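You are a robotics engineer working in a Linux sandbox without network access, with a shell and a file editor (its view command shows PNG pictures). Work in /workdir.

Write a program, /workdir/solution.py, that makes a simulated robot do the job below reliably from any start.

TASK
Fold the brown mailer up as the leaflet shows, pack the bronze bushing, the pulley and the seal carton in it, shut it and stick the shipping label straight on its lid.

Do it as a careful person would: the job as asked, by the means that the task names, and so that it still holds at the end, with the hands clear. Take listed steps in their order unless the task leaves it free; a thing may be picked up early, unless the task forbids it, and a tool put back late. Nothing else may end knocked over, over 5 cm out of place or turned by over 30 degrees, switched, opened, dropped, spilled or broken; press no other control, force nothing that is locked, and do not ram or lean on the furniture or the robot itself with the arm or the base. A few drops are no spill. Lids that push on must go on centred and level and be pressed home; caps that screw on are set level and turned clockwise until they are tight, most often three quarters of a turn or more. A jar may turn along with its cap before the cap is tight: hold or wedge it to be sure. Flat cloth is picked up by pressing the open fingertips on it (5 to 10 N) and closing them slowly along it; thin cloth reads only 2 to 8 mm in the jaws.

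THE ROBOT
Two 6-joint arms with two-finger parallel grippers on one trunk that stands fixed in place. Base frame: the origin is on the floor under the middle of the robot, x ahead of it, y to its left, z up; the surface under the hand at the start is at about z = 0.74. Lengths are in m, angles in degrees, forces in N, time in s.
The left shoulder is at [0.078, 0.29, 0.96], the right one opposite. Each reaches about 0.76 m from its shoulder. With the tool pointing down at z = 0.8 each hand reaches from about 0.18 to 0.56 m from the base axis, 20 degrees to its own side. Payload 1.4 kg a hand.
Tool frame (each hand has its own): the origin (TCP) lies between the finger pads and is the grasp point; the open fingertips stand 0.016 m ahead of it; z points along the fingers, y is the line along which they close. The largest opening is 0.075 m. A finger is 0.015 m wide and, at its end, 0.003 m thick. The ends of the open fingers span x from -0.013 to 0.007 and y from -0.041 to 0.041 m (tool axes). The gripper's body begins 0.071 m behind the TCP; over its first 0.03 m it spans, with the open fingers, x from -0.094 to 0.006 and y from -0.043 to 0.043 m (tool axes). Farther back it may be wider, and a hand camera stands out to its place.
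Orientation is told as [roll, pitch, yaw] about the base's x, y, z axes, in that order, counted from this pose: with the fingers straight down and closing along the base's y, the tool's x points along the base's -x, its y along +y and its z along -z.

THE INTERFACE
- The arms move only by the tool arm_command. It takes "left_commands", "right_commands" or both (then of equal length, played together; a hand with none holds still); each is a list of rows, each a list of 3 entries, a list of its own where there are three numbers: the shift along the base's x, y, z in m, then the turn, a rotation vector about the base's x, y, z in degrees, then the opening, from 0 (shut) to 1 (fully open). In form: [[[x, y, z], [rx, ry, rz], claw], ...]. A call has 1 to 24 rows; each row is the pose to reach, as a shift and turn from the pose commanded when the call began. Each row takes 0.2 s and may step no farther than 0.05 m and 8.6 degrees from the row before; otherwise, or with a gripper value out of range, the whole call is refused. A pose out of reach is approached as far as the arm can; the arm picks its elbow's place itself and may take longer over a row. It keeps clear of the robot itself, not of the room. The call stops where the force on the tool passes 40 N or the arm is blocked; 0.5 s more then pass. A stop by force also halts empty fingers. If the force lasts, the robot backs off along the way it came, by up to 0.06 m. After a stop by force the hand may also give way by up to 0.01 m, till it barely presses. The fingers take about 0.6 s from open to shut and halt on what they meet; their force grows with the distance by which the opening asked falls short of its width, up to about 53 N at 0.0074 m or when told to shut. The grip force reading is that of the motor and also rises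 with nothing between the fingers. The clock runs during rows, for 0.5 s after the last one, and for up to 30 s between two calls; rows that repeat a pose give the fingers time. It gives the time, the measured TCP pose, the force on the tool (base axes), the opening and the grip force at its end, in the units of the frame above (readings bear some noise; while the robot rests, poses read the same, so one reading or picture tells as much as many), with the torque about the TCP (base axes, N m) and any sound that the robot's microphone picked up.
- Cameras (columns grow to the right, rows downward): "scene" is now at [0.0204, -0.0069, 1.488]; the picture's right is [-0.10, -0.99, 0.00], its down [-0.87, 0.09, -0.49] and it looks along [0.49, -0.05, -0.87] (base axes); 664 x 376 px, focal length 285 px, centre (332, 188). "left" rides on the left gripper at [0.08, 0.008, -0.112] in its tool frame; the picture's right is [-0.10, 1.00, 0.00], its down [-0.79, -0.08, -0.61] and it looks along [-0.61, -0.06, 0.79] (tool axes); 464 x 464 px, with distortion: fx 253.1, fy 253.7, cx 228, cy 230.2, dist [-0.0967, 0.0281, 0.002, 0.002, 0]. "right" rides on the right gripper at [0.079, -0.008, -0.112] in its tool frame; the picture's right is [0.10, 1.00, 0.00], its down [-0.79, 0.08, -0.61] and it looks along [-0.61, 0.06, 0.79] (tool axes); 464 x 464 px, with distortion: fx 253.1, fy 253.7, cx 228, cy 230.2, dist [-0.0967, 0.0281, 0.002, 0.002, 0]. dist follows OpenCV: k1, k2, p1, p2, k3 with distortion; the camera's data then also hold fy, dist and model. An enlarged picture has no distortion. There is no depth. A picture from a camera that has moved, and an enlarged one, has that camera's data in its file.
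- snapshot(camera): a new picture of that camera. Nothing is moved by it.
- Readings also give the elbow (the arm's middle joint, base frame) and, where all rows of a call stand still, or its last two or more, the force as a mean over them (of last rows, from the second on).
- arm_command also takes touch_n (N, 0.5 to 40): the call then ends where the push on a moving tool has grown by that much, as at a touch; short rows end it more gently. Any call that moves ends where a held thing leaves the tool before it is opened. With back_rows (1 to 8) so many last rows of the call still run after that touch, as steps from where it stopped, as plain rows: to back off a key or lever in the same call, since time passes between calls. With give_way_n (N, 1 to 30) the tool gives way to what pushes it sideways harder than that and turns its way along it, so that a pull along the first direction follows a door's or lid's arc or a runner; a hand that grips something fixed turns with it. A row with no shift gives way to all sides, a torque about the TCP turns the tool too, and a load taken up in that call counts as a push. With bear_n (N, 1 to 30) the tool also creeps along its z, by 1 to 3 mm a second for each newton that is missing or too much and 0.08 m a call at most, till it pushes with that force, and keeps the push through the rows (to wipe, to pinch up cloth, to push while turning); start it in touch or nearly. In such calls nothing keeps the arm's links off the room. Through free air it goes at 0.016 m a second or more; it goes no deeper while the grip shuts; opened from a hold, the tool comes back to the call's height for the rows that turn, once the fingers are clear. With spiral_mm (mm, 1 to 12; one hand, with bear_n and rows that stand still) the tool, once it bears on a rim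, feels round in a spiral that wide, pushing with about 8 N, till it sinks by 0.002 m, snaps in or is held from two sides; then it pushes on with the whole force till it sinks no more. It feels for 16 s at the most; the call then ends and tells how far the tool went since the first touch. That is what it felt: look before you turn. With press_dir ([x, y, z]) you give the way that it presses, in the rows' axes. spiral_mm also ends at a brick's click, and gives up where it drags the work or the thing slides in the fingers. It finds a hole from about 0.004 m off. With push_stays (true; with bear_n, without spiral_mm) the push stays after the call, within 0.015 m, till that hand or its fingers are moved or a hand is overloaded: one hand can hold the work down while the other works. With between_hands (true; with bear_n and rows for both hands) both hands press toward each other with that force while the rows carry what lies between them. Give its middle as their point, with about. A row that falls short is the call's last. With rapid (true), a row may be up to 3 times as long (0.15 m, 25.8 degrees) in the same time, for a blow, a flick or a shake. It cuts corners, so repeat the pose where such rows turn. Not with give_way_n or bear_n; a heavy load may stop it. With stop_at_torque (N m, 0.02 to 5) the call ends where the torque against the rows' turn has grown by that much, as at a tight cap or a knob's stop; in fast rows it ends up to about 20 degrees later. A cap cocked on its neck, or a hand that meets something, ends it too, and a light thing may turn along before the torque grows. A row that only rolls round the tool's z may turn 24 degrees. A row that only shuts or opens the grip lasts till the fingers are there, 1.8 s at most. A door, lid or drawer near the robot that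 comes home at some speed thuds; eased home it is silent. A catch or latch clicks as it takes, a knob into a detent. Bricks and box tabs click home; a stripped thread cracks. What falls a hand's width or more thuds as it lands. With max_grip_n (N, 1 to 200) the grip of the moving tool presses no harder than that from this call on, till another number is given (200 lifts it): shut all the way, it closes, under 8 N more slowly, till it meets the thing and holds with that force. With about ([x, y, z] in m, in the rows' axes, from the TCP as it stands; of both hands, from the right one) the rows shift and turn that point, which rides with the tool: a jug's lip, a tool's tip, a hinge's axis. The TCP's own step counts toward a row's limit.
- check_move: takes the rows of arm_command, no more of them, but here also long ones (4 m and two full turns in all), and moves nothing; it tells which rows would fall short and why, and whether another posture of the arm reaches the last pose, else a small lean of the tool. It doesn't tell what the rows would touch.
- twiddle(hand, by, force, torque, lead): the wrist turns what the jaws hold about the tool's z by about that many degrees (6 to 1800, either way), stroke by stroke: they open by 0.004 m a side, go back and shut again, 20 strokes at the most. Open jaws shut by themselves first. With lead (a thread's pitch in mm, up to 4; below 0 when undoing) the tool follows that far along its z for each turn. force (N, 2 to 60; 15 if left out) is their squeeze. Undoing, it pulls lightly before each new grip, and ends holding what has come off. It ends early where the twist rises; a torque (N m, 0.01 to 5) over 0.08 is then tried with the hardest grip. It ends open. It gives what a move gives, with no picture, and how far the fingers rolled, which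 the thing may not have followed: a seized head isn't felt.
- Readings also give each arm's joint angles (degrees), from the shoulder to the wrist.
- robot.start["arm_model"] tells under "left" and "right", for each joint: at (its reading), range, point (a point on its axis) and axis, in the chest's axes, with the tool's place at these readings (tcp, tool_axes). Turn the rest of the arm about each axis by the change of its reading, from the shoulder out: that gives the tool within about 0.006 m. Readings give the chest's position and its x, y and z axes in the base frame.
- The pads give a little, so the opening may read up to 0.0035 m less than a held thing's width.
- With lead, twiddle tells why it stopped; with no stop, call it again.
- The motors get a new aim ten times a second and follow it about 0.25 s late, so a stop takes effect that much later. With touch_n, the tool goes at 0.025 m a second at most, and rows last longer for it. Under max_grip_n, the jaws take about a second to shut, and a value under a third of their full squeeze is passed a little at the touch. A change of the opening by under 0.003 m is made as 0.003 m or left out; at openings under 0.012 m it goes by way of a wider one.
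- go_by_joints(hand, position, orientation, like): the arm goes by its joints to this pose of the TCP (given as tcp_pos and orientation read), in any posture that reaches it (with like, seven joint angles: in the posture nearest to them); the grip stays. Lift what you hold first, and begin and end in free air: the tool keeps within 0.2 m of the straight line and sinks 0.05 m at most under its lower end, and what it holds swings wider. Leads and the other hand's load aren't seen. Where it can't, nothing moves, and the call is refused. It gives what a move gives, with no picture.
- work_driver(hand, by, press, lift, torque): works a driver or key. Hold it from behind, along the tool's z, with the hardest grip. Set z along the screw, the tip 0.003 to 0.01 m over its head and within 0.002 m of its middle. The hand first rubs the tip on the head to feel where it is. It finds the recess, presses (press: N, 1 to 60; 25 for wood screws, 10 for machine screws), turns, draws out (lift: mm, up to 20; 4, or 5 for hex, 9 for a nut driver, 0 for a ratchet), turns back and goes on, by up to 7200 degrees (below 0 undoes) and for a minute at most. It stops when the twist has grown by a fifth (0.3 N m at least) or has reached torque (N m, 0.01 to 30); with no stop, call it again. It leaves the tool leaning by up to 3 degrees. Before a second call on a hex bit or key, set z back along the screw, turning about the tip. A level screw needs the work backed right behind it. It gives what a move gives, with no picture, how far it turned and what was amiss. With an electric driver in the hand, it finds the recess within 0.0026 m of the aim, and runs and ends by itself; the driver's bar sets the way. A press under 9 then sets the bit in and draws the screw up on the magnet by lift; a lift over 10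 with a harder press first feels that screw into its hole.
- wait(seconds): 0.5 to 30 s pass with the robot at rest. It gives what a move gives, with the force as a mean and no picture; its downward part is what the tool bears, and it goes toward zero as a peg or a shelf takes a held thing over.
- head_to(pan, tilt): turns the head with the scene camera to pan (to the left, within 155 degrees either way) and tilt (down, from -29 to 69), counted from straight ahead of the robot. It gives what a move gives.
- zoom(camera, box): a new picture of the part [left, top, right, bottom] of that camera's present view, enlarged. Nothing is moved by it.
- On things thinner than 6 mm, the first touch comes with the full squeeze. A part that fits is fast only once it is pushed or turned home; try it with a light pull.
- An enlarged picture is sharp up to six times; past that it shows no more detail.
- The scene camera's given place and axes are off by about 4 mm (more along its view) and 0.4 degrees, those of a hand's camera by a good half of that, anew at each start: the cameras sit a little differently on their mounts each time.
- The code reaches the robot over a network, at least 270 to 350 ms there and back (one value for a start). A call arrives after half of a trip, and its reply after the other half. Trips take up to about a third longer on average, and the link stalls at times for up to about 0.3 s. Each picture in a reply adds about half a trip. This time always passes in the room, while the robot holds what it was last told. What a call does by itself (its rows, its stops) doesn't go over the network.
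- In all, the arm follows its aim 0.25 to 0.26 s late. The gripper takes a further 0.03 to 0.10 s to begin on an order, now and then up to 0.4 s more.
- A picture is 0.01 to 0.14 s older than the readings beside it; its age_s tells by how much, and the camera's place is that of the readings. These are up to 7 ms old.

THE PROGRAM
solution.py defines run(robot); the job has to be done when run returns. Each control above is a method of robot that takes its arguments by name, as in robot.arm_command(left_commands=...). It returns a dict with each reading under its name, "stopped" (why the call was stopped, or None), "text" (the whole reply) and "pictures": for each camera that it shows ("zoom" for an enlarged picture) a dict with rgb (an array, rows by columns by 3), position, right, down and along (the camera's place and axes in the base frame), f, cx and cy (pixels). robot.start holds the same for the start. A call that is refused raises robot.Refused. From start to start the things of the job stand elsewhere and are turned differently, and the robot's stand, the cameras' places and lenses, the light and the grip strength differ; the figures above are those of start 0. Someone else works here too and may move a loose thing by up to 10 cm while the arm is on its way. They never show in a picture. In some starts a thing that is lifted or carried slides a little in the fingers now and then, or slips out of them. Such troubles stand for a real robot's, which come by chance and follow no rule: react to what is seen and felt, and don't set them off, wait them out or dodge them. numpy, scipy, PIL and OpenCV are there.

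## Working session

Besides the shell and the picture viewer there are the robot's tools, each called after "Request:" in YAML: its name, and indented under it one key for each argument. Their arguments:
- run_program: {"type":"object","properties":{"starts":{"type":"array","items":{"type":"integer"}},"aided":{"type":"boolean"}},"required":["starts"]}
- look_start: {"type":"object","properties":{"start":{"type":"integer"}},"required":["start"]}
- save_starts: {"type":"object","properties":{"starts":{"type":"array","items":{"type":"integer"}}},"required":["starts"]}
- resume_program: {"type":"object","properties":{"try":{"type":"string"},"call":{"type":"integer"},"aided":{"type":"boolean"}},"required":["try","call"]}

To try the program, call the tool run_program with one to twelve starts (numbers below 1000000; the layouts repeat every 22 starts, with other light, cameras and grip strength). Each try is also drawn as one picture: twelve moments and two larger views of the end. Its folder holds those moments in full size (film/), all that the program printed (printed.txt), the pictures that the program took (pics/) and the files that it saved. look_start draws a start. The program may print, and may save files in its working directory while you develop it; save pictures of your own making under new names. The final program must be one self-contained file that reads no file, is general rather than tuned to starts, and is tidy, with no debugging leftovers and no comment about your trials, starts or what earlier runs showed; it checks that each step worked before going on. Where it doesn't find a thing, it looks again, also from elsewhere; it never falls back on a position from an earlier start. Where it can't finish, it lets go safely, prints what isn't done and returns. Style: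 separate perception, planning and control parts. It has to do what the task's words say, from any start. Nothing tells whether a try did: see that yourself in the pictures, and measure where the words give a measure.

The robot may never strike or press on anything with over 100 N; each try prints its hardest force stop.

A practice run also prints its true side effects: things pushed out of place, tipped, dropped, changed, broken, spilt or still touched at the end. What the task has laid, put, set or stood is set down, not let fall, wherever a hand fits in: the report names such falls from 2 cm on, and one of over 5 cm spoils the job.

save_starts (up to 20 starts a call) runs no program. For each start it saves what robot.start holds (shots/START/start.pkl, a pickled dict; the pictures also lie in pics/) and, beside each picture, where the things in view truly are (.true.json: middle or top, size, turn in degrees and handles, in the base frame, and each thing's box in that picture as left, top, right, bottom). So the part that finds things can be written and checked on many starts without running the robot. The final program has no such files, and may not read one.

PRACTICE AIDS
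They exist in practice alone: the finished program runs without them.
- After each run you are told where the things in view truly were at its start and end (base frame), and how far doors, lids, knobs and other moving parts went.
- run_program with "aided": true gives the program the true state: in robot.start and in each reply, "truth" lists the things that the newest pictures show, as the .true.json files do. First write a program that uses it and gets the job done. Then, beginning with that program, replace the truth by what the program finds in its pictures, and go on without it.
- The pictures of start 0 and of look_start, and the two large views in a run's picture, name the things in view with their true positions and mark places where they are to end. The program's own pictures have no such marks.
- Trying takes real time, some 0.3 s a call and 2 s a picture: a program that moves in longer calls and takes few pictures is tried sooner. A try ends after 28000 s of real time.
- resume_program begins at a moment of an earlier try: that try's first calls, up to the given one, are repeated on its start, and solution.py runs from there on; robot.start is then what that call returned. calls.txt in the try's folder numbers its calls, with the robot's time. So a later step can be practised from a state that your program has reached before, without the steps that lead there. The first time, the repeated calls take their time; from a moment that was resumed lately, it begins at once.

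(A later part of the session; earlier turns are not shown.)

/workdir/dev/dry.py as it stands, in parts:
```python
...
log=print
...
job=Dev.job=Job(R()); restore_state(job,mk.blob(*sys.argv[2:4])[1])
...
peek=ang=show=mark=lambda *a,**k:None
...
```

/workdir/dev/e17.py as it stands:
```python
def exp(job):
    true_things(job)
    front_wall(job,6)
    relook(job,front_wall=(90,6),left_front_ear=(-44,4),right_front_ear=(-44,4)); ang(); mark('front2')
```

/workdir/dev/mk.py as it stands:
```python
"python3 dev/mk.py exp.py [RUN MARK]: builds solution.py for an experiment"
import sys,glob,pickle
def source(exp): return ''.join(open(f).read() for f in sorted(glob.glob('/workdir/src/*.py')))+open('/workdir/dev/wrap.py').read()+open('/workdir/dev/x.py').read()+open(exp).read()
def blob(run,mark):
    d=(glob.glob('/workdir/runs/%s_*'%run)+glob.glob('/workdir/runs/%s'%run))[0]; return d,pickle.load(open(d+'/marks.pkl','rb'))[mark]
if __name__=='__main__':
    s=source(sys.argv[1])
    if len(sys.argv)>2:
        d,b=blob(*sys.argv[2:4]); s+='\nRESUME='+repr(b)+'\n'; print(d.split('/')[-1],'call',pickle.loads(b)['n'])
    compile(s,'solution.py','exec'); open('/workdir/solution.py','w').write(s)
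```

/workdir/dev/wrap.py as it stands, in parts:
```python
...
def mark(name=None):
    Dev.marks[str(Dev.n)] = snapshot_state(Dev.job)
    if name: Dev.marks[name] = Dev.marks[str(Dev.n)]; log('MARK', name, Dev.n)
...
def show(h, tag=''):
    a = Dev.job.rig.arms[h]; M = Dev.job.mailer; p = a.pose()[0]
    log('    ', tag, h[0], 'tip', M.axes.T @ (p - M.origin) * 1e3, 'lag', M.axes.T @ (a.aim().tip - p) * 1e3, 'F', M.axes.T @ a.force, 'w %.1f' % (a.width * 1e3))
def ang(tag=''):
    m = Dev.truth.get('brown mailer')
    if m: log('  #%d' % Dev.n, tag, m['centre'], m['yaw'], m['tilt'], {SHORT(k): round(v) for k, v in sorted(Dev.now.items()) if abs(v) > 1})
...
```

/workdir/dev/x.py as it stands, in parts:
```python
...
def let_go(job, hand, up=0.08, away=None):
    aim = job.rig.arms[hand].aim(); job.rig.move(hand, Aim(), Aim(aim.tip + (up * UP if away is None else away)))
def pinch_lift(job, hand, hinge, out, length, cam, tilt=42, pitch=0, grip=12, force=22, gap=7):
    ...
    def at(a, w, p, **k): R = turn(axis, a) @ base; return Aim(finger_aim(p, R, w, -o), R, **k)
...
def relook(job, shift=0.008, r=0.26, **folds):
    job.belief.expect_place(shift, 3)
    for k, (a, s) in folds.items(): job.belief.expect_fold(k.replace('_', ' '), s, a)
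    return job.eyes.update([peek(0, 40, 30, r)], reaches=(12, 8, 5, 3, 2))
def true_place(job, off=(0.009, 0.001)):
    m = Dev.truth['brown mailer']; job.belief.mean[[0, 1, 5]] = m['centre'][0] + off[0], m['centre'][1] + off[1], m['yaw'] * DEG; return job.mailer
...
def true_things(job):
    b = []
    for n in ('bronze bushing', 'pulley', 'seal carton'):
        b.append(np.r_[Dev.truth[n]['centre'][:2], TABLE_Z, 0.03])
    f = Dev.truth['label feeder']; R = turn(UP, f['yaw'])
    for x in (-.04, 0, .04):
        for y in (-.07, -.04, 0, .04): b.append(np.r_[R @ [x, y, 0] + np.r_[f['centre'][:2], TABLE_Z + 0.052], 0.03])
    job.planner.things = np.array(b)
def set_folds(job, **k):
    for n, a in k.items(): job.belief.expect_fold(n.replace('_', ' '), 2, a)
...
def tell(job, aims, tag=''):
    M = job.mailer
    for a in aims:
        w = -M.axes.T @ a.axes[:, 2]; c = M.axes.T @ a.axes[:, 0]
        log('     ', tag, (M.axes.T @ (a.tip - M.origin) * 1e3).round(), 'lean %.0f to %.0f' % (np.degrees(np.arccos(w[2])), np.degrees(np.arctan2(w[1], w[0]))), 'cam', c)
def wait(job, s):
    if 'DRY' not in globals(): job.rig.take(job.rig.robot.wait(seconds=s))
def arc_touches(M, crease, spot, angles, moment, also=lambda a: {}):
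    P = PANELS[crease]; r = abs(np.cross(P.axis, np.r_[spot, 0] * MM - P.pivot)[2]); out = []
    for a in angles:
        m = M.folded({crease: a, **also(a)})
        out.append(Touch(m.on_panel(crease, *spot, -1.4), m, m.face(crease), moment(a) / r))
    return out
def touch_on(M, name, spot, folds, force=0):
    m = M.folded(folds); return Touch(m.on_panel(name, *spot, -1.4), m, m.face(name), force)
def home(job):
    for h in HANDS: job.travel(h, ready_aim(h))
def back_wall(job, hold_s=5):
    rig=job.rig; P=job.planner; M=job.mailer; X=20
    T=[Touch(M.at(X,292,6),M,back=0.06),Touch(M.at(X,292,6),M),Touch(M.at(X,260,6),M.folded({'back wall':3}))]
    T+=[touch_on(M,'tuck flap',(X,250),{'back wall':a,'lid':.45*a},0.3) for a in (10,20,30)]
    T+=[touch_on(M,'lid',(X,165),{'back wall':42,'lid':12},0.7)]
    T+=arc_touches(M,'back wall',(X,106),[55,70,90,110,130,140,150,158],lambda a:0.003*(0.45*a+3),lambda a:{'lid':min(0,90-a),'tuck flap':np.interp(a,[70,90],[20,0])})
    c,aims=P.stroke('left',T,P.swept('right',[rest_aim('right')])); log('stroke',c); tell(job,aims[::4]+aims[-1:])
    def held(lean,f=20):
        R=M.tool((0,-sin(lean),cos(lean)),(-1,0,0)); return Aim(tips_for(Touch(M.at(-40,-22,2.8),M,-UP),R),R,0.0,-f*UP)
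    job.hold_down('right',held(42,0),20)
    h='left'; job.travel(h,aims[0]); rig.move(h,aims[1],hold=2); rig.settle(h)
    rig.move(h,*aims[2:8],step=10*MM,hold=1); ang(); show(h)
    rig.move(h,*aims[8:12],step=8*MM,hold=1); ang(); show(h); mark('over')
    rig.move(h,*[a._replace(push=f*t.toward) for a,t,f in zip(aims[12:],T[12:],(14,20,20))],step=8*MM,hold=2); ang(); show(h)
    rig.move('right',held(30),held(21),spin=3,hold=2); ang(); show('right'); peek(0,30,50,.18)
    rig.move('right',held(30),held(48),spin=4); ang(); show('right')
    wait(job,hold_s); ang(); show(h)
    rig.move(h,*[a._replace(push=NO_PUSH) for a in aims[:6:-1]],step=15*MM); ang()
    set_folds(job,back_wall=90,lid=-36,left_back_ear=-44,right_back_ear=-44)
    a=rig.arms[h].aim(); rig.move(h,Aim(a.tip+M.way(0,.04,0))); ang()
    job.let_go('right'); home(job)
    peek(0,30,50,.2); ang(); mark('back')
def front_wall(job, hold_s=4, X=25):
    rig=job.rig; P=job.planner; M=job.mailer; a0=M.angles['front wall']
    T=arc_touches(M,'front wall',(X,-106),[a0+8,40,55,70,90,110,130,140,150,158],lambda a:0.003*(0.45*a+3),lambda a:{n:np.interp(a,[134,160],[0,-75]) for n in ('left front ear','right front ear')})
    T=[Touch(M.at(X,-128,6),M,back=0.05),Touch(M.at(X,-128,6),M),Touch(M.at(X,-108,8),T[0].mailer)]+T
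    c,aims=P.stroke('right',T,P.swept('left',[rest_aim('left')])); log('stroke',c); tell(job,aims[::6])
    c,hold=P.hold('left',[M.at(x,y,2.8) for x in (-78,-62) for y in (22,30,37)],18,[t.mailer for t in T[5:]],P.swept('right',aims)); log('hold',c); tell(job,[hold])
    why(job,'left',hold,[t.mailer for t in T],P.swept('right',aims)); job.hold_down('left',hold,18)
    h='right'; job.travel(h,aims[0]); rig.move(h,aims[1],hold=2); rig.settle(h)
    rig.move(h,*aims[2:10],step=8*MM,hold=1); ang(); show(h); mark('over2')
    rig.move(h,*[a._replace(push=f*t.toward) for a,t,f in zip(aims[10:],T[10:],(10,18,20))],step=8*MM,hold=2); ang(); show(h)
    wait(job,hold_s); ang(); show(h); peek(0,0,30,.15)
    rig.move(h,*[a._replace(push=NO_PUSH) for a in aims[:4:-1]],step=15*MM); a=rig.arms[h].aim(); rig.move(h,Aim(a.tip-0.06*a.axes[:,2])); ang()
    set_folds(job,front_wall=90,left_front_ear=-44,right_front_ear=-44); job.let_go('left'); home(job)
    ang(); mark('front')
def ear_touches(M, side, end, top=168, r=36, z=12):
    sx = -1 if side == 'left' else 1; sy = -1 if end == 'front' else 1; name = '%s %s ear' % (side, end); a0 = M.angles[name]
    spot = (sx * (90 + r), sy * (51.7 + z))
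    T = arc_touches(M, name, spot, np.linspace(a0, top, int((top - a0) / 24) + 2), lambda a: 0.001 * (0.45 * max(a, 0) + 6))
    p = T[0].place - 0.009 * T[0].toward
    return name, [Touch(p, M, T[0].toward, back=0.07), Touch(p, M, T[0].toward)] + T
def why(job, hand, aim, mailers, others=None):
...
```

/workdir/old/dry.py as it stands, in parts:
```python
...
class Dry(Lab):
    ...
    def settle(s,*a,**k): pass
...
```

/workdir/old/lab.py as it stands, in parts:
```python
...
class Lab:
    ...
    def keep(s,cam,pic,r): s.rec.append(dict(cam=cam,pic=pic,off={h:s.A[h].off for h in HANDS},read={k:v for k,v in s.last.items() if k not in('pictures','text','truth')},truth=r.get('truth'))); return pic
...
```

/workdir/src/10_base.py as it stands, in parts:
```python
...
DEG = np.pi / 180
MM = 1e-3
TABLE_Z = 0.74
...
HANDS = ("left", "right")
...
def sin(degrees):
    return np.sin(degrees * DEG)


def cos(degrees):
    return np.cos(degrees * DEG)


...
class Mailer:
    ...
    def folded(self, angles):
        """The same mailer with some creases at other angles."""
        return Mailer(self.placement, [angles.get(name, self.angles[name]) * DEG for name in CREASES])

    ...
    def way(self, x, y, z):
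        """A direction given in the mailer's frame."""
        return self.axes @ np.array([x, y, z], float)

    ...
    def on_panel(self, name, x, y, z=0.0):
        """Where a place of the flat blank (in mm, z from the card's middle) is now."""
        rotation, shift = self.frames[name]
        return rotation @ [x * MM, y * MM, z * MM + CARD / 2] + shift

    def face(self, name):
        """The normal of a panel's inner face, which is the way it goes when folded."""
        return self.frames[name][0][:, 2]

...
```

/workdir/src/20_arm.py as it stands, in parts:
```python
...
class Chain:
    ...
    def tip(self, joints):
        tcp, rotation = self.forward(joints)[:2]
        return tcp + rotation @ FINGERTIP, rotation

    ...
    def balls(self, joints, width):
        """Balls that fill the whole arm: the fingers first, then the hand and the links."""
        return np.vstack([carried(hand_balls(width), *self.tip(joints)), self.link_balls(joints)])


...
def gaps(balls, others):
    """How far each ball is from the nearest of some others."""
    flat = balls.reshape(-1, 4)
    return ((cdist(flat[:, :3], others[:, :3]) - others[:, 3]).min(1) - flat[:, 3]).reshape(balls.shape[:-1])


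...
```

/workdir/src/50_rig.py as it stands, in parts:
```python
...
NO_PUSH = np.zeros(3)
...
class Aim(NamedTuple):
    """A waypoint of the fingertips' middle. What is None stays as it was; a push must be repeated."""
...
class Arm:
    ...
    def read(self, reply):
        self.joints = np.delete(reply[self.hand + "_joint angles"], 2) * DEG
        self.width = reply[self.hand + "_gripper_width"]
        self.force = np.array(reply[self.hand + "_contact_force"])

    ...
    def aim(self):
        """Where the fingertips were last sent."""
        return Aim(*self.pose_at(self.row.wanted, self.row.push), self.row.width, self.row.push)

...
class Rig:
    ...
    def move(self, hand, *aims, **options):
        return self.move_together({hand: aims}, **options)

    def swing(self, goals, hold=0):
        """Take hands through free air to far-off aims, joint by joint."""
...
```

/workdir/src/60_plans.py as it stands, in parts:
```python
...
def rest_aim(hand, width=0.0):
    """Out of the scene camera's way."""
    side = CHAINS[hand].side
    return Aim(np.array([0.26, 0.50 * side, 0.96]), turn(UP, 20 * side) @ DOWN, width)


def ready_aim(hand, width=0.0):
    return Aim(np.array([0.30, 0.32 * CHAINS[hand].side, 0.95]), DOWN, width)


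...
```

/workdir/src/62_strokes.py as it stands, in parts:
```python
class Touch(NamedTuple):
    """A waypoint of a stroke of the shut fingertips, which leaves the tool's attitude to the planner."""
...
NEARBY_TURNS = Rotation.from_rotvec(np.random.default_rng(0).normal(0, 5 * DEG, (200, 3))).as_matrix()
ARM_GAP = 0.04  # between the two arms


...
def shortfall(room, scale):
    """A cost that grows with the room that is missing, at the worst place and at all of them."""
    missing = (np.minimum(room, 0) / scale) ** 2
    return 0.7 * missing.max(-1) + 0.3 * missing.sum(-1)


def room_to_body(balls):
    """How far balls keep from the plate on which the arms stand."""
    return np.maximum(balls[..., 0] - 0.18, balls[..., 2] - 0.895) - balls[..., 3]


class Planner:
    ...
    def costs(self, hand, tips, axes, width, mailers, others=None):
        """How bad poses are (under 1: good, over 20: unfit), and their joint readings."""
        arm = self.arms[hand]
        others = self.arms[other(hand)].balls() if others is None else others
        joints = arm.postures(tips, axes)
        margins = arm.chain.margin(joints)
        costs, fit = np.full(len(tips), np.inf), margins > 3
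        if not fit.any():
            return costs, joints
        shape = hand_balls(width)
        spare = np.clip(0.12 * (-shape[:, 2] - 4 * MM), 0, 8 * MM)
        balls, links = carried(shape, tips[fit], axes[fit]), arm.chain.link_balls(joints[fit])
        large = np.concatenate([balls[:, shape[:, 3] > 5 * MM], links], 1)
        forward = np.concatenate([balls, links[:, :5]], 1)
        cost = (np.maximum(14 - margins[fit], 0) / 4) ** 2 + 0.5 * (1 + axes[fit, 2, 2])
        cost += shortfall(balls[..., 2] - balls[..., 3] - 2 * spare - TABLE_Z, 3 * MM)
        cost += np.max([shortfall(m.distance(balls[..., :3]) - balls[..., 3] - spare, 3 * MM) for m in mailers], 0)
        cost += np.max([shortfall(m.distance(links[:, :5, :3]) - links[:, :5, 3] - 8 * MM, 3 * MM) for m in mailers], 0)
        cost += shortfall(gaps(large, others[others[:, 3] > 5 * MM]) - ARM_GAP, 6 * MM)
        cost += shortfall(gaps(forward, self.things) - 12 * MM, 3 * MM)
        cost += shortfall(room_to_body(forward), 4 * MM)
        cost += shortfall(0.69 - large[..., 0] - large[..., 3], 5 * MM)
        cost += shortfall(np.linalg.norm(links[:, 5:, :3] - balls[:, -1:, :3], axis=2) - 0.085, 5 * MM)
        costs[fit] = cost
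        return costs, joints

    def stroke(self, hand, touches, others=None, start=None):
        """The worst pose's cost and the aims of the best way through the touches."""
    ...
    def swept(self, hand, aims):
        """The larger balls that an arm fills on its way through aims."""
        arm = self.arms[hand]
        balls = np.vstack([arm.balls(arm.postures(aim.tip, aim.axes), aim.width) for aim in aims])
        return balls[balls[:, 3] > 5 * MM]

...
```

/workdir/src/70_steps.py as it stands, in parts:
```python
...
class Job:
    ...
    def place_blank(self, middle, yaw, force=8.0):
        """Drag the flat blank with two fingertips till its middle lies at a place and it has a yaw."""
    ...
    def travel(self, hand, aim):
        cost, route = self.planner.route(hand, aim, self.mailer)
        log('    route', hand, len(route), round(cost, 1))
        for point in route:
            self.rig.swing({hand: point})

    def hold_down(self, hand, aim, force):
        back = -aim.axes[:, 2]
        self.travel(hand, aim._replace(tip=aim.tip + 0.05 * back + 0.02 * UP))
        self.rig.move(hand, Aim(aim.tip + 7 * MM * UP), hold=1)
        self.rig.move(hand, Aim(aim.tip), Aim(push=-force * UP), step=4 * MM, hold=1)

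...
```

View /workdir/tmp/a.png

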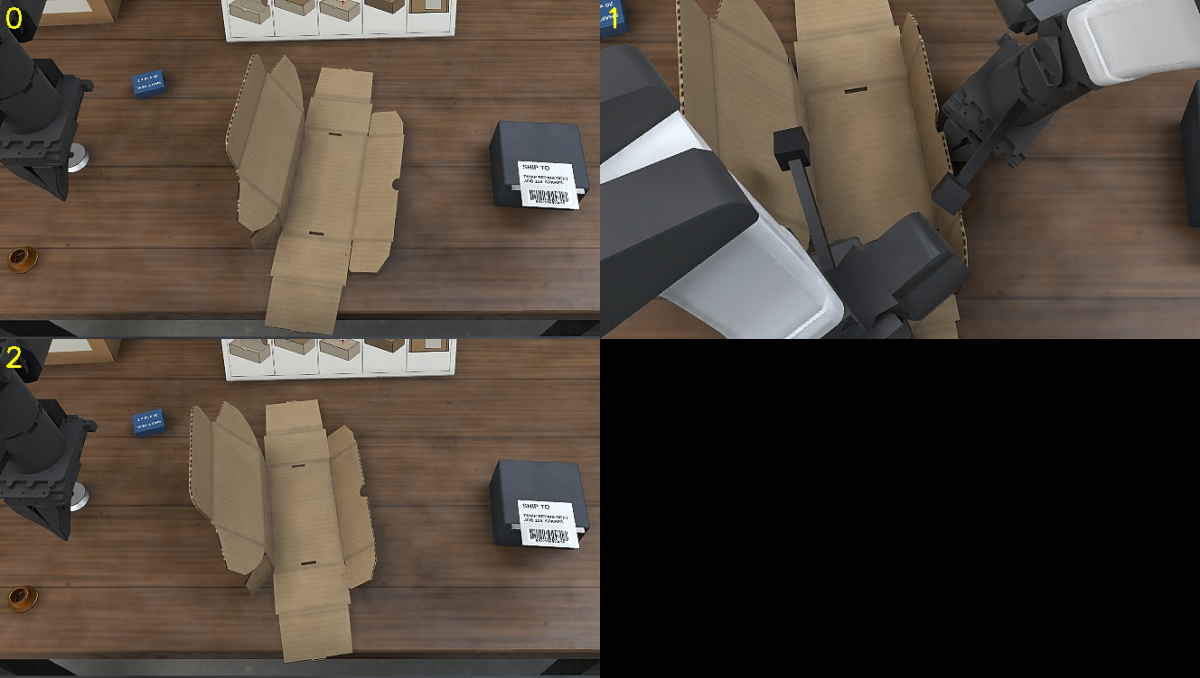

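```bash
cd /workdir && python3 - <<'E'
s=open('src/62_strokes.py').read()
s=s.replace("cost += shortfall(gaps(large, others[others[:, 3] > 5 * MM]) - ARM_GAP, 6 * MM)",
"cost += shortfall(gaps(padded(large), padded(others[others[:, 3] > 5 * MM])), 6 * MM)")
s=s.replace("ARM_GAP = 0.04  # between the two arms\n","")
s=s.replace("def room_to_body","""def padded(balls):
    \"\"\"Balls of an arm, grown by their share of the gap that the two arms keep.\"\"\"
    return np.concatenate([balls[..., :3], balls[..., 3:] + np.minimum(balls[..., 3:], 0.02)], -1)


def room_to_body""")
open('src/62_strokes.py','w').write(s)
s=open('dev/x.py').read()
old=s[s.index("def front_wall"):s.index("def ear_touches")]
new='''def front_wall(job, hold_s=4, X=0, F=22):
    rig=job.rig; P=job.planner; M=job.mailer; a0=M.angles['front wall']
    T=arc_touches(M,'front wall',(X,-107),[a0+8,40,55,70,90,110,130,140,150,158],lambda a:0.003*(0.45*a+3),lambda a:{n:np.interp(a,[134,160],[0,-75]) for n in ('left front ear','right front ear')})
    under=M.on_panel('front wall',X,-109,-1.4); under[2]=TABLE_Z+0.008; out=M.way(0,-.018,0)
    T=[Touch(under+out,M,back=0.05),Touch(under+out,M),Touch(under,M,M.way(0,1,0)),Touch(M.on_panel('front wall',X,-108,-3),M,M.face('front wall'))]+T
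    c,aims=P.stroke('right',T,P.swept('left',[rest_aim('left')])); log('stroke',c); tell(job,aims[::3])
    c,hold=P.hold('left',[M.at(x,y,2.8) for x in (-70,-58) for y in (22,30)],F,[t.mailer for t in T[6:]],P.swept('right',aims)); log('hold',c); tell(job,[hold])
    c,aims=P.stroke('right',T,P.swept('left',[hold])); log('stroke',c); tell(job,aims[::3])
    why(job,'left',hold,[t.mailer for t in T],P.swept('right',aims)); why(job,'right',aims[3],[M]); job.hold_down('left',hold,F)
    h='right'; job.travel(h,aims[0]); rig.move(h,aims[1],hold=2); rig.settle(h); mark('ready2')
    for a in aims[2:11]: rig.move(h,a,step=8*MM); ang(); show(h)
    rig.move(h,*[a._replace(push=f*t.toward) for a,t,f in zip(aims[11:],T[11:],(12,20,20))],step=8*MM,hold=2); ang(); show(h)
    wait(job,hold_s); ang(); show(h); peek(0,0,30,.15)
    rig.move(h,*[a._replace(push=NO_PUSH) for a in aims[:6:-1]],step=15*MM); a=rig.arms[h].aim(); rig.move(h,Aim(a.tip-0.06*a.axes[:,2])); ang()
    set_folds(job,front_wall=90,left_front_ear=-44,right_front_ear=-44); job.let_go('left'); home(job)
    ang(); mark('front')
'''
s=s.replace(old,new); open('dev/x.py','w').write(s)
E
python3 dev/dry.py dev/e17.py 043 back2; python3 dev/mk.py dev/e17.py 043 back2
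```

```text
stroke 1.3213268245482437
       [  -4. -140.   56.] lean 17 to -110 cam [-0.9  0.5  0. ]
       [   4. -111.   12.] lean 25 to -90 cam [-0.9  0.4  0.2]
       [  4. -90.  43.] lean 25 to -90 cam [-0.9  0.4  0.2]
       [  4. -39.  52.] lean 25 to -90 cam [-0.9  0.4  0.2]
       [ 2. -6. 30.] lean 25 to -90 cam [-0.9  0.4  0.2]
hold 20.674235424660964
       [-69.  26.   5.] lean 41 to 159 cam [ 0.2  1.  -0.1]
stroke 1.3213268245482437
       [  -4. -140.   56.] lean 17 to -110 cam [-0.9  0.5  0. ]
       [   4. -111.   12.] lean 25 to -90 cam [-0.9  0.4  0.2]
       [  4. -90.  43.] lean 25 to -90 cam [-0.9  0.4  0.2]
       [  4. -39.  52.] lean 25 to -90 cam [-0.9  0.4  0.2]
       [ 2. -6. 30.] lean 25 to -90 cam [-0.9  0.4  0.2]
      why {'b': 1, 'fw': -2, 'bw': 2, 'lfe': -2, 'lbe': 2, 'lW': 1} margin 30 body 8 arm 36 table 4 [ 48.  32. 145. -32. 103. -63.]
      why {'fw': -2} margin 60 body 143 arm 366 table 10 [ 19.  45. 102.  25.  67.  58.]
    route left 2 0.1
    route right 1 0.0
   ! 123 ['right'] 7 rows gap 39 margin 47 low 60 [array([31.8, 52.6, 83.4, 30.2, 70.2, 70.8])]
   ! 124 ['right'] 14 rows gap 39 margin 47 low 61 [array([23.3, 41.7, 95.6, 31.5, 67.8, 62.3])]
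    route left 2 0.1
    route right 1 0.0
ok 129
043_start5 call 107
```

```bash
cd /workdir && cat > dev/e15.py <<'E'
def exp(job):
    rig=job.rig; P=job.planner; P.things=np.array([[0,0,0,0.]])
    for x0,y0,yaw in [(.36,.0,-90),(.36,.06,-90),(.38,.03,-75),(.39,.03,-60)]:
        true_place(job,(0.0095,0)); job.belief.mean[[0,1,5]]=x0,y0,yaw*DEG; set_folds(job,tuck_flap=25,back_wall=0,lid=0,front_wall=17,left_back_ear=0,right_back_ear=0)
        M=job.mailer; X=-60
        soft={'left lid wing':25,'left back ear':25}
        T=[Touch(M.at(-90,262,6),M,back=0.05),Touch(M.at(-90,262,6),M),Touch(M.at(-62,258,6),M)]
        T+=[touch_on(M,'tuck flap',(X,250),{'back wall':a,'lid':.45*a,'tuck flap':25+a,**soft},0.3) for a in (10,20,30)]
        T+=[touch_on(M,'lid',(X-10,165),{'back wall':42,'lid':12,**soft},0.7)]
        T+=arc_touches(M,'back wall',(X-15,106),[55,70,90,110,130,158],lambda a:0.003*(0.45*a+3),lambda a:{'lid':min(0,90-a),'tuck flap':25,**(soft if a<120 else {})})
        o=P.swept('right',[rest_aim('right')]); c,aims=P.stroke('left',T,o); log('back',x0,y0,yaw,round(c,1),[round(P.costs('left',a.tip[None],a.axes[None],0,[t.mailer],o)[0][0],1) for a,t in zip(aims,T)]); tell(job,aims[1::2])
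        for i in (2,4,7): why(job,'left',aims[i],[T[i].mailer])
E
python3 dev/dry.py dev/e15.py 036 back
```

```text
back 0.36 0.0 -90 5.7 [np.float64(0.2), np.float64(0.2), np.float64(5.7), np.float64(4.1), np.float64(4.6), np.float64(0.9), np.float64(3.1), np.float64(5.2), np.float64(0.4), np.float64(0.1), np.float64(0.1), np.float64(0.1), np.float64(0.1)]
       [-91. 263.   6.] lean 46 to -150 cam [ 0.4 -0.9 -0.1]
       [-64. 240.  63.] lean 46 to -150 cam [ 0.4 -0.9 -0.1]
       [-60. 182. 138.] lean 58 to -175 cam [ 0.2 -1.   0.2]
       [-76.  90.  42.] lean 54 to 165 cam [ 0.1 -0.9  0.4]
       [-74.  60.  54.] lean 44 to 157 cam [ 0.1 -0.9  0.5]
       [-74.  24.  43.] lean 44 to 157 cam [ 0.1 -0.9  0.5]
      why {'tf': -4} margin 31 body 295 arm 443 table -2 [12. 75. 51. 24. 59. 41.]
      why {'tf': -4} margin 39 body 266 arm 426 table 97 [11. 60. 59. 34. 47. 25.]
      why {'bw': -1, 'l': 1, 'lbe': -1, 'lW': 2} margin 28 body 206 arm 439 table 17 [10. 69. 63. 60. 37. 25.]
back 0.36 0.06 -90 6.1 [np.float64(0.1), np.float64(0.1), np.float64(6.1), np.float64(2.6), np.float64(4.3), np.float64(0.7), np.float64(3.8), np.float64(5.4), np.float64(0.7), np.float64(0.1), np.float64(0.1), np.float64(0.1), np.float64(0.1)]
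       [-89. 263.   7.] lean 36 to -105 cam [-0.5 -0.6 -0.5]
       [-61. 238.  65.] lean 39 to -137 cam [-0.4 -0.7 -0.6]
       [-60. 181. 138.] lean 58 to -175 cam [ 0.  -1.  -0.1]
       [-76.  90.  41.] lean 63 to 172 cam [ 0.1 -0.9  0.4]
       [-74.  60.  54.] lean 44 to 157 cam [ 0.1 -0.9  0.5]
       [-74.  24.  43.] lean 44 to 157 cam [ 0.1 -0.9  0.5]
      why {'tf': -4} margin 49 body 281 arm 391 table 1 [ 21.  61.  69.  18.  94. -16.]
      why {'tf': -4} margin 41 body 272 arm 474 table 99 [ 6. 58. 61. 39. 45.  0.]
      why {'bw': -2, 'l': 2, 'lbe': -1, 'lW': 3} margin 27 body 191 arm 489 table 5 [ 1. 69. 69. 61. 29. 11.]
back 0.38 0.03 -75 4.6 [np.float64(0.2), np.float64(0.2), np.float64(4.6), np.float64(4.0), np.float64(2.1), np.float64(0.2), np.float64(0.7), np.float64(0.8), np.float64(0.1), np.float64(0.1), np.float64(0.1), np.float64(0.1), np.float64(0.1)]
       [-90. 263.   6.] lean 46 to -165 cam [ 0.3 -0.9  0.1]
       [-64. 240.  62.] lean 46 to -165 cam [ 0.5 -0.8  0.3]
       [-60. 181. 134.] lean 58 to 170 cam [ 0.3 -0.7  0.6]
       [-76.  90.  41.] lean 44 to 142 cam [ 0.4 -0.6  0.7]
       [-75.  60.  53.] lean 32 to 135 cam [ 0.3 -0.8  0.5]
       [-74.  24.  42.] lean 32 to 135 cam [ 0.3 -0.8  0.5]
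      why {'tf': -4} margin 39 body 298 arm 505 table -1 [ 1. 72. 59. 26. 53. 48.]
      why {'tf': -2} margin 25 body 292 arm 497 table 46 [-2. 66. 65. 32. 27. 66.]
      why {'bw': 0, 'l': 2, 'lbe': 1, 'lW': 3} margin 18 body 244 arm 442 table 13 [ 5. 67. 65. 70. 50. 53.]
back 0.39 0.03 -60 2.4 [np.float64(0.2), np.float64(0.2), np.float64(2.4), np.float64(1.6), np.float64(0.3), np.float64(0.2), np.float64(0.3), np.float64(0.3), np.float64(0.1), np.float64(0.1), np.float64(0.1), np.float64(0.1), np.float64(0.1)]
       [-90. 263.   6.] lean 52 to 168 cam [-0.2 -1.   0. ]
       [-60. 240.  59.] lean 67 to 163 cam [-0.1 -0.9  0.4]
       [-59. 181. 134.] lean 58 to 155 cam [ 0.1 -0.8  0.6]
       [-75.  90.  41.] lean 44 to 127 cam [ 0.2 -0.7  0.7]
       [-74.  59.  53.] lean 32 to 120 cam [ 0.  -0.9  0.5]
       [-73.  23.  42.] lean 32 to 120 cam [ 0.  -0.9  0.5]
      why {'tf': 1} margin 27 body 274 arm 513 table -1 [-6. 78. 47. 46. 40. 19.]
      why {'tf': 2} margin 23 body 251 arm 514 table 61 [-7. 64. 65. 44. 25. 37.]
      why {'bw': 2, 'l': 2, 'lbe': 4, 'lW': 3} margin 21 body 227 arm 452 table 14 [ 3. 63. 73. 67. 50. 51.]
ok 112
```

```bash
cd /workdir && cat > dev/e15.py <<'E'
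def exp(job):
    rig=job.rig; P=job.planner; P.things=np.array([[0,0,0,0.]])
    for x0,y0,yaw in [(.39,.03,-60),(.41,.03,-60),(.41,-.01,-60),(.40,.03,-70)]:
        true_place(job,(0.0095,0)); job.belief.mean[[0,1,5]]=x0,y0,yaw*DEG; set_folds(job,tuck_flap=25,back_wall=0,lid=0,front_wall=17,left_back_ear=0,right_back_ear=0)
        M=job.mailer; X=-60
        soft={'left lid wing':25,'left back ear':25}
        T=[Touch(M.at(-90,262,6),M),Touch(M.at(-64,260,6),M)]
        T+=[touch_on(M,'tuck flap',(X,252),{'back wall':a,'lid':.45*a,'tuck flap':25+a,**soft},0.3) for a in (10,20,30)]
        T+=[touch_on(M,'lid',(X-10,165),{'back wall':42,'lid':12,**soft},0.7)]
        T+=arc_touches(M,'back wall',(X-15,106),[55,90,158],lambda a:0.003*(0.45*a+3),lambda a:{'lid':min(0,90-a),'tuck flap':25,**(soft if a<120 else {})})
        o=P.swept('right',[rest_aim('right')]); c,aims=P.stroke('left',T,o); log('back',x0,y0,yaw,np.array([P.costs('left',a.tip[None],a.axes[None],0,[t.mailer],o)[0][0] for a,t in zip(aims,T)]))
        set_folds(job,tuck_flap=20,back_wall=91,lid=-30,front_wall=17,left_back_ear=-44,right_back_ear=-44)
        M=job.mailer; X=10
        T=arc_touches(M,'front wall',(X,-106),[25,55,90,110,130,145,158],lambda a:0.003*(0.45*a+3),lambda a:{n:np.interp(a,[134,160],[0,-75]) for n in ('left front ear','right front ear')})
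        under=M.on_panel('front wall',X,-109,-1.4); under[2]=TABLE_Z+0.008
        T=[Touch(under,M,M.way(0,1,0)),Touch(M.on_panel('front wall',X,-108,-3),M,M.face('front wall'))]+T
        c,aims=P.stroke('right',T,P.swept('left',[rest_aim('left')])); tell(job,aims[:1]+aims[-1:]); why(job,'right',aims[1],[M])
        for x in (-72,-50):
            c2,hold=P.hold('left',[M.at(x,y,2.8) for y in (22,30)],22,[t.mailer for t in T[4:]],P.swept('right',aims))
            log('  ',round(c,1),round(c2,1)); tell(job,[hold]); why(job,'left',hold,[t.mailer for t in T],P.swept('right',aims))
E
python3 dev/dry.py dev/e15.py 036 back
```

```text
back 0.39 0.03 -60 [0.2 0.7 2.  0.3 0.2 0.4 0.2 0.1 0.1]
       [   5. -112.    7.] lean 35 to -50 cam [ 0.9  0.4 -0.2]
       [ 5. -3. 25.] lean 35 to -50 cam [ 0.9  0.4 -0.2]
      why {'fw': -2} margin 25 body 0 arm 312 table 13 [ 49.  22. 150. -21.  77. -91.]
   2.0 2.4
       [-67.  24.   7.] lean 35 to -159 cam [-0.8 -0.3 -0.6]
      why {'b': 3, 'fw': -1, 'bw': 5, 'l': 5, 'lfe': 0, 'lbe': 8, 'lW': 6} margin 40 body 63 arm 24 table 6 [ 31.  28. 135. -14.  87.  -4.]
   2.0 5.1
       [-46.  32.   7.] lean 43 to -155 cam [-0.7 -0.3 -0.7]
      why {'b': 2, 'fw': 0, 'bw': 3, 'l': 3, 'lfe': 2, 'lW': 5} margin 36 body 53 arm 21 table 5 [ 32.  30. 139. -28.  89.  -1.]
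back 0.41 0.03 -60 [0.2 2.7 3.8 0.6 0.2 0.8 0.8 0.1 0.1]
       [   6. -112.    6.] lean 29 to -70 cam [0.9 0.4 0. ]
       [ 6. -2. 24.] lean 29 to -70 cam [0.9 0.4 0. ]
      why {'fw': 0} margin 28 body 5 arm 300 table 13 [ 54.  25. 143. -14.  91. -90.]
   1.5 3.0
       [-71.  24.   5.] lean 52 to -157 cam [ 0.4 -0.9  0. ]
      why {'b': -2, 'fw': 0, 'lfe': 1, 'lO': 0} margin 26 body 28 arm 43 table 1 [ 18.  44. 149. -60.  76.  82.]
   1.5 12.8
       [-46.  32.   8.] lean 48 to -155 cam [-0.5 -0.4 -0.7]
      why {'b': 1, 'fw': -2, 'bw': 1, 'l': 1, 'lfe': 0, 'lbe': 7, 'lW': 3} margin 36 body 59 arm 17 table 4 [ 29.  34. 139. -36.  87.   4.]
back 0.41 -0.01 -60 [0.2 0.7 2.  0.3 0.2 0.3 0.2 0.1 0.1]
       [   6. -112.    6.] lean 29 to -70 cam [0.9 0.4 0. ]
       [ 6. -2. 24.] lean 29 to -70 cam [0.9 0.4 0. ]
      why {'fw': 0} margin 23 body 5 arm 334 table 14 [ 48.  21. 150. -17.  88. -95.]
   1.5 3.2
       [-71.  24.   5.] lean 52 to -157 cam [ 0.4 -0.9  0. ]
      why {'b': -2, 'fw': 0, 'lfe': 2, 'lO': 0} margin 29 body 30 arm 43 table 1 [ 26.  45. 146. -58.  82.  87.]
   1.5 12.8
       [-46.  32.   8.] lean 48 to -155 cam [-0.5 -0.4 -0.7]
      why {'b': 0, 'fw': -2, 'bw': 0, 'l': 0, 'lfe': 0, 'lbe': 6, 'lW': 3} margin 42 body 62 arm 18 table 3 [ 35.  36. 133. -33.  91.   8.]
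back 0.4 0.03 -70 [0.7 1.5 3.6 0.7 0.2 0.5 0.5 0.1 0.1]
       [   8. -114.    7.] lean 17 to -47 cam [0.6 0.8 0. ]
       [ 6. -3. 24.] lean 29 to -60 cam [0.8 0.6 0. ]
      why {'fw': -2} margin 12 body 1 arm 275 table 15 [  56.   25.  133.    8.   87. -106.]
   1.8 2.0
       [-67.  32.   7.] lean 40 to -152 cam [-0.7 -0.3 -0.6]
      why {'b': 2, 'fw': 0, 'bw': 3, 'l': 3, 'lfe': 1, 'lbe': 8, 'lW': 6} margin 41 body 81 arm 25 table 5 [ 27.  30. 134. -19.  81. -14.]
   1.8 5.2
       [-46.  33.   8.] lean 44 to -149 cam [-0.6 -0.4 -0.7]
      why {'b': 2, 'fw': -2, 'bw': 2, 'l': 2, 'lfe': 0, 'lW': 7} margin 41 body 76 arm 22 table 4 [ 29.  33. 134. -26.  84.  -3.]
ok 112
```

```bash
cd /workdir
python3 - <<'E'
s=open('dev/x.py').read()
old=s[s.index("def back_wall"):s.index("def ear_touches")]
new='''def idle(job,hand): return job.planner.swept(hand,[rest_aim(hand)])
def back_wall(job, hold_s=7, F=20):
    rig=job.rig; P=job.planner; M=job.mailer; X=-60; t0=M.angles['tuck flap']; soft={'left lid wing':25,'left back ear':25}
    T=[Touch(M.at(-90,262,6),M,back=0.05),Touch(M.at(-90,262,6),M),Touch(M.at(-64,260,6),M)]
    T+=[touch_on(M,'tuck flap',(X,252),{'back wall':a,'lid':.45*a,'tuck flap':t0+a,**soft},0.3) for a in (10,20,30)]
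    T+=[touch_on(M,'lid',(X-10,165),{'back wall':42,'lid':12,**soft},0.7)]
    T+=arc_touches(M,'back wall',(-72,104),[55,70,90,110,130,140,150,158],lambda a:0.003*(0.45*a+3),lambda a:{'lid':min(0,90-a),'tuck flap':t0,**(soft if a<120 else {})})
    c,aims=P.stroke('left',T,idle(job,'right')); log('stroke',c); tell(job,aims[::4]+aims[-1:])
    c,hold=P.hold('right',[M.at(x,-24,2.8) for x in (-20,0,20)],F,[M,M.folded({'back wall':160,'lid':-58,'tuck flap':t0})],P.swept('left',aims[7:])); log('hold',c); tell(job,[hold]); why(job,'right',hold,[M],P.swept('left',aims))
    job.hold_down('right',hold,F)
    h='left'; job.travel(h,aims[0]); rig.move(h,aims[1],hold=2); rig.settle(h); mark('ready1')
    for k in (2,4,6,8,10): rig.move(h,*aims[k:k+2],step=10*MM); ang(); show(h)
    rig.move(h,*[a._replace(push=f*t.toward) for a,t,f in zip(aims[12:],T[12:],(14,20,20))],step=8*MM,hold=2); ang(); show(h)
    wait(job,hold_s); ang(); show(h); peek(0,30,50,.18)
    rig.move(h,*[a._replace(push=NO_PUSH) for a in aims[:6:-1]],step=15*MM); ang()
    set_folds(job,back_wall=90,lid=-30,left_back_ear=-44,right_back_ear=-44)
    a=rig.arms[h].aim(); rig.move(h,Aim(a.tip+M.way(-.07,0,0.01))); ang()
    job.let_go('right'); home(job); ang()
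    relook(job,shift=.012,back_wall=(90,6),lid=(-30,8),left_back_ear=(-44,4),right_back_ear=(-44,4),tuck_flap=(20,5)); mark('back')
def front_wall(job, hold_s=7, X=10, F=22):
    rig=job.rig; P=job.planner; M=job.mailer; a0=M.angles['front wall']
    T=arc_touches(M,'front wall',(X,-101),[30,45,60,75,90,110,130,140,150,158],lambda a:0.003*(0.45*a+3),lambda a:{n:np.interp(a,[134,160],[0,-75]) for n in ('left front ear','right front ear')})
    T[:3]=[t._replace(mailer=M.folded({'front wall':a})) for t,a in zip(T,(50,62,72))]
    edge=51.7+63*cos(a0)
    T=[Touch(M.at(X,-edge-12,7),M,back=0.05),Touch(M.at(X,-edge-12,7),M),Touch(M.at(X,-edge+10,8),M.folded({'front wall':40}),M.way(0,1,0),0.5)]+T
    c,aims=P.stroke('right',T,idle(job,'left')); log('stroke',c)
    c,hold=P.hold('left',[M.at(x,y,2.8) for x in (-70,-58) for y in (24,31)],F,[t.mailer for t in T[6:]],P.swept('right',aims)); log('hold',c); tell(job,[hold])
    c,aims=P.stroke('right',T,P.swept('left',[hold])); log('stroke',c); tell(job,aims[::3])
    why(job,'left',hold,[t.mailer for t in T],P.swept('right',aims)); job.hold_down('left',hold,F)
    h='right'; job.travel(h,aims[0]); rig.move(h,aims[1],hold=2); rig.settle(h); mark('ready2')
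    rig.move(h,aims[2],step=8*MM,hold=2); ang(); show(h)
    for a in aims[3:10]: rig.move(h,a,step=8*MM); ang(); show(h)
    rig.move(h,*[a._replace(push=f*t.toward) for a,t,f in zip(aims[10:],T[10:],(14,20,20))],step=8*MM,hold=2); ang(); show(h)
    wait(job,hold_s); ang(); show(h); peek(0,0,30,.15)
    rig.move(h,*[a._replace(push=NO_PUSH) for a in aims[:4:-1]],step=15*MM); a=rig.arms[h].aim(); rig.move(h,Aim(a.tip-0.06*a.axes[:,2])); ang()
    set_folds(job,front_wall=90,left_front_ear=-44,right_front_ear=-44); job.let_go('left'); home(job)
    ang(); relook(job,shift=.012,front_wall=(90,6),back_wall=(90,5),left_front_ear=(-44,4),right_front_ear=(-44,4)); mark('front')
'''
s=s.replace(old,new); open('dev/x.py','w').write(s)
E
cat > dev/e18.py <<'E'
def exp(job):
    rig=job.rig; true_things(job)
    if 'DRY' in globals(): job.belief.mean[[0,1,5]]=.39,.05,-60*DEG; rig.swing({h:ready_aim(h) for h in HANDS})
    else: job.place_blank(np.array([.39,.05])+.035*np.array([sin(60),cos(60)]),-60); ang(); mark('placed')
    pinch_lift(job,'left',(-30,214.2),(0,1),57.6,(-1,0),pitch=25,tilt=52); set_folds(job,tuck_flap=23); home(job); relook(job,tuck_flap=(23,5))
    pinch_lift(job,'left',(-40,-51.7),(0,-1),62.9,(-1,0),pitch=15); set_folds(job,front_wall=17); home(job); relook(job,front_wall=(17,5)); mark('pinched')
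    back_wall(job)
    front_wall(job)
E
python3 dev/dry.py dev/e18.py 025 cal 2>&1 | tail -40; python3 dev/mk.py dev/e18.py 025 cal
```

```text
    route left 1 0.0
    route right 1 0.0
    route left 1 0.0
    route right 1 0.0
stroke 3.0735028593592424
       [-128.  272.   37.] lean 52 to 168 cam [-0.5 -0.7 -0.5]
       [-58. 218. 105.] lean 67 to 163 cam [-0.4 -0.9 -0.2]
       [-70.  77.  46.] lean 54 to 135 cam [-0.6 -0.8  0.2]
       [-67.  16.  36.] lean 44 to 127 cam [-0.6 -0.8  0.3]
       [-69.   5.  23.] lean 44 to 127 cam [-0.6 -0.8  0.3]
hold 1.4984280123955265
       [-21. -22.   4.] lean 36 to -83 cam [1.  0.2 0. ]
      why {'b': -2, 'fw': 7} margin 43 body 10 arm 58 table 1 [ 60.  41. 120. -12. 102. -75.]
    route right 1 0.1
    route left 1 0.2
    route left 1 0.2
    route right 1 0.1
stroke 0.3963397574977255
hold 4.471310593696759
       [-69.  25.   5.] lean 54 to -162 cam [ 0.4 -0.9  0.1]
stroke 0.3963397574977255
       [  16. -128.   57.] lean 9 to -25 cam [ 0.9  0.4 -0.1]
       [  7. -99.  24.] lean 17 to -57 cam [ 0.9  0.4 -0. ]
       [  6. -71.  47.] lean 22 to -90 cam [0.9 0.4 0.2]
       [  7. -25.  39.] lean 22 to -90 cam [0.9 0.4 0.2]
       [ 9. -7. 21.] lean 22 to -90 cam [0.9 0.4 0.2]
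      why {'b': -2, 'fw': 3, 'bw': 7, 'lfe': 3, 'lbe': 7, 'lO': 0} margin 23 body 18 arm 39 table 1 [ 12.  46. 152. -64.  66.  77.]
    route left 1 0.2
   ! 78 ['left'] 8 rows gap 415 margin 23 low 8 [array([ 11.7,  46.5, 152.2, -63.4,  66.8,  77. ])]
    route right 1 0.0
   ! 92 ['left'] 11 rows gap 97 margin 11 low 9 [array([  4.6,  24.3, 163.9, -52.3,  61. ,  71.9])]
    route left 1 0.2
    route right 1 0.0
ok 94
025_start5 call 40
```

Request:
resume_program:
  try: "025_start5"
  call: 40
  aided: true

```text
start 5: the program ran to its end; ended at 333 s after 83 calls; force stops 0; side effects: none; picture: runs/045_start5/film.png
truly, at the start (base frame, m): brown mailer middle [0.353, 0.16, 0.741], turned -91.0 degrees; bronze bushing middle [0.293, 0.471, 0.749], turned 61.0 degrees; brown mailer inside top [0.357, 0.16, 0.743], turned -91.0 degrees; pulley middle [0.457, 0.446, 0.748], turned 45.0 degrees; seal carton middle [0.604, 0.357, 0.748], turned 109.0 degrees; shipping label middle [0.375, -0.267, 0.815], turned -94.0 degrees; label feeder middle [0.423, -0.27, 0.777], turned -94.0 degrees; brown mailer left front ear middle [0.274, 0.275, 0.741], turned to -0.0 degrees (shut 90.0, open 0.0); brown mailer left outer wall middle [0.356, 0.285, 0.741], turned to -0.0 degrees (shut 90.0, open 0.0); brown mailer left wall top middle [0.357, 0.32, 0.741], turned to -0.0 degrees (shut 90.0, open 0.0); brown mailer left inner wall middle [0.358, 0.354, 0.741], turned to -0.0 degrees (shut 90.0, open 0.0); brown mailer front wall middle [0.27, 0.162, 0.741], turned to 0.0 degrees (shut 90.0, open 0.0); brown mailer left back ear middle [0.437, 0.271, 0.741], turned to 0.0 degrees (shut 90.0, open 0.0); brown mailer back wall middle [0.436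, 0.158, 0.741], turned to -0.0 degrees (shut 90.0, open 0.0); brown mailer right front ear middle [0.269, 0.05, 0.741], turned to -0.0 degrees (shut 90.0, open 0.0); brown mailer left lid wing middle [0.52, 0.261, 0.741], turned to 0.0 degrees (shut 90.0, open 0.0)
truly, at the end (base frame, m): brown mailer middle [0.362, 0.054, 0.742], turned -64.0 degrees; bronze bushing middle [0.293, 0.471, 0.749], turned 61.0 degrees; brown mailer inside top [0.366, 0.056, 0.743], turned -64.0 degrees; pulley middle [0.457, 0.446, 0.748], turned 45.0 degrees; seal carton middle [0.604, 0.357, 0.748], turned 109.0 degrees; shipping label middle [0.375, -0.267, 0.815], turned -94.0 degrees; brown mailer left lid wing middle [0.4, 0.19, 0.844], turned to 1.3 degrees (shut 90.0, open 0.0); label feeder middle [0.423, -0.27, 0.777], turned -94.0 degrees; brown mailer left inner wall middle [0.276, 0.228, 0.742], turned to -0.1 degrees (shut 90.0, open 0.0); brown mailer left back ear middle [0.369, 0.183, 0.769], turned to -11.7 degrees (shut 90.0, open 0.0); brown mailer left wall top middle [0.291, 0.197, 0.742], turned to -0.1 degrees (shut 90.0, open 0.0); brown mailer left outer wall middle [0.307, 0.166, 0.742], turned to 0.1 degrees (shut 90.0, open 0.0); brown mailer left front ear middle [0.258, 0.122, 0.773], turned to -41.6 degrees (shut 90.0, open 0.0); brown mailer tuck flap middle [0.48, 0.112, 0.912], turned to 16.2 degrees (shut 90.0, open 0.0); brown mailer lid middle [0.447, 0.096, 0.844], turned to -19.3 degrees (shut 90.0, open 0.0); brown mailer right front ear middle [0.353, -0.07, 0.773], turned to -41.6 degrees (shut 90.0, open 0.0)
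truly, parts that move: brown mailer left front ear turns from 90 (shut) to 0 (open) degrees: -0 at the start, -76.9 to -0 on the way, -41.6 at the end; brown mailer left outer wall turns from 90 (shut) to 0 (open) degrees: -0 at the start, -0 to 1.8 on the way, 0.1 at the end; brown mailer left wall top turns from 90 (shut) to 0 (open) degrees: -0 at the start, -0.1 to -0 on the way, -0.1 at the end; brown mailer left inner wall turns from 90 (shut) to 0 (open) degrees: -0 at the start, -0.1 to -0 on the way, -0.1 at the end; brown mailer front wall turns from 90 (shut) to 0 (open) degrees: 0 at the start, 0 to 162.5 on the way, 95 at the end; brown mailer left back ear turns from 90 (shut) to 0 (open) degrees: 0 at the start, -29.2 to 0.1 on the way, -11.7 at the end; brown mailer back wall turns from 90 (shut) to 0 (open) degrees: -0 at the start, -0 to 147.4 on the way, 75.6 at the end; brown mailer right front ear turns from 90 (shut) to 0 (open) degrees: -0 at the start, -76.9 to 0.1 on the way, -41.6 at the end
```

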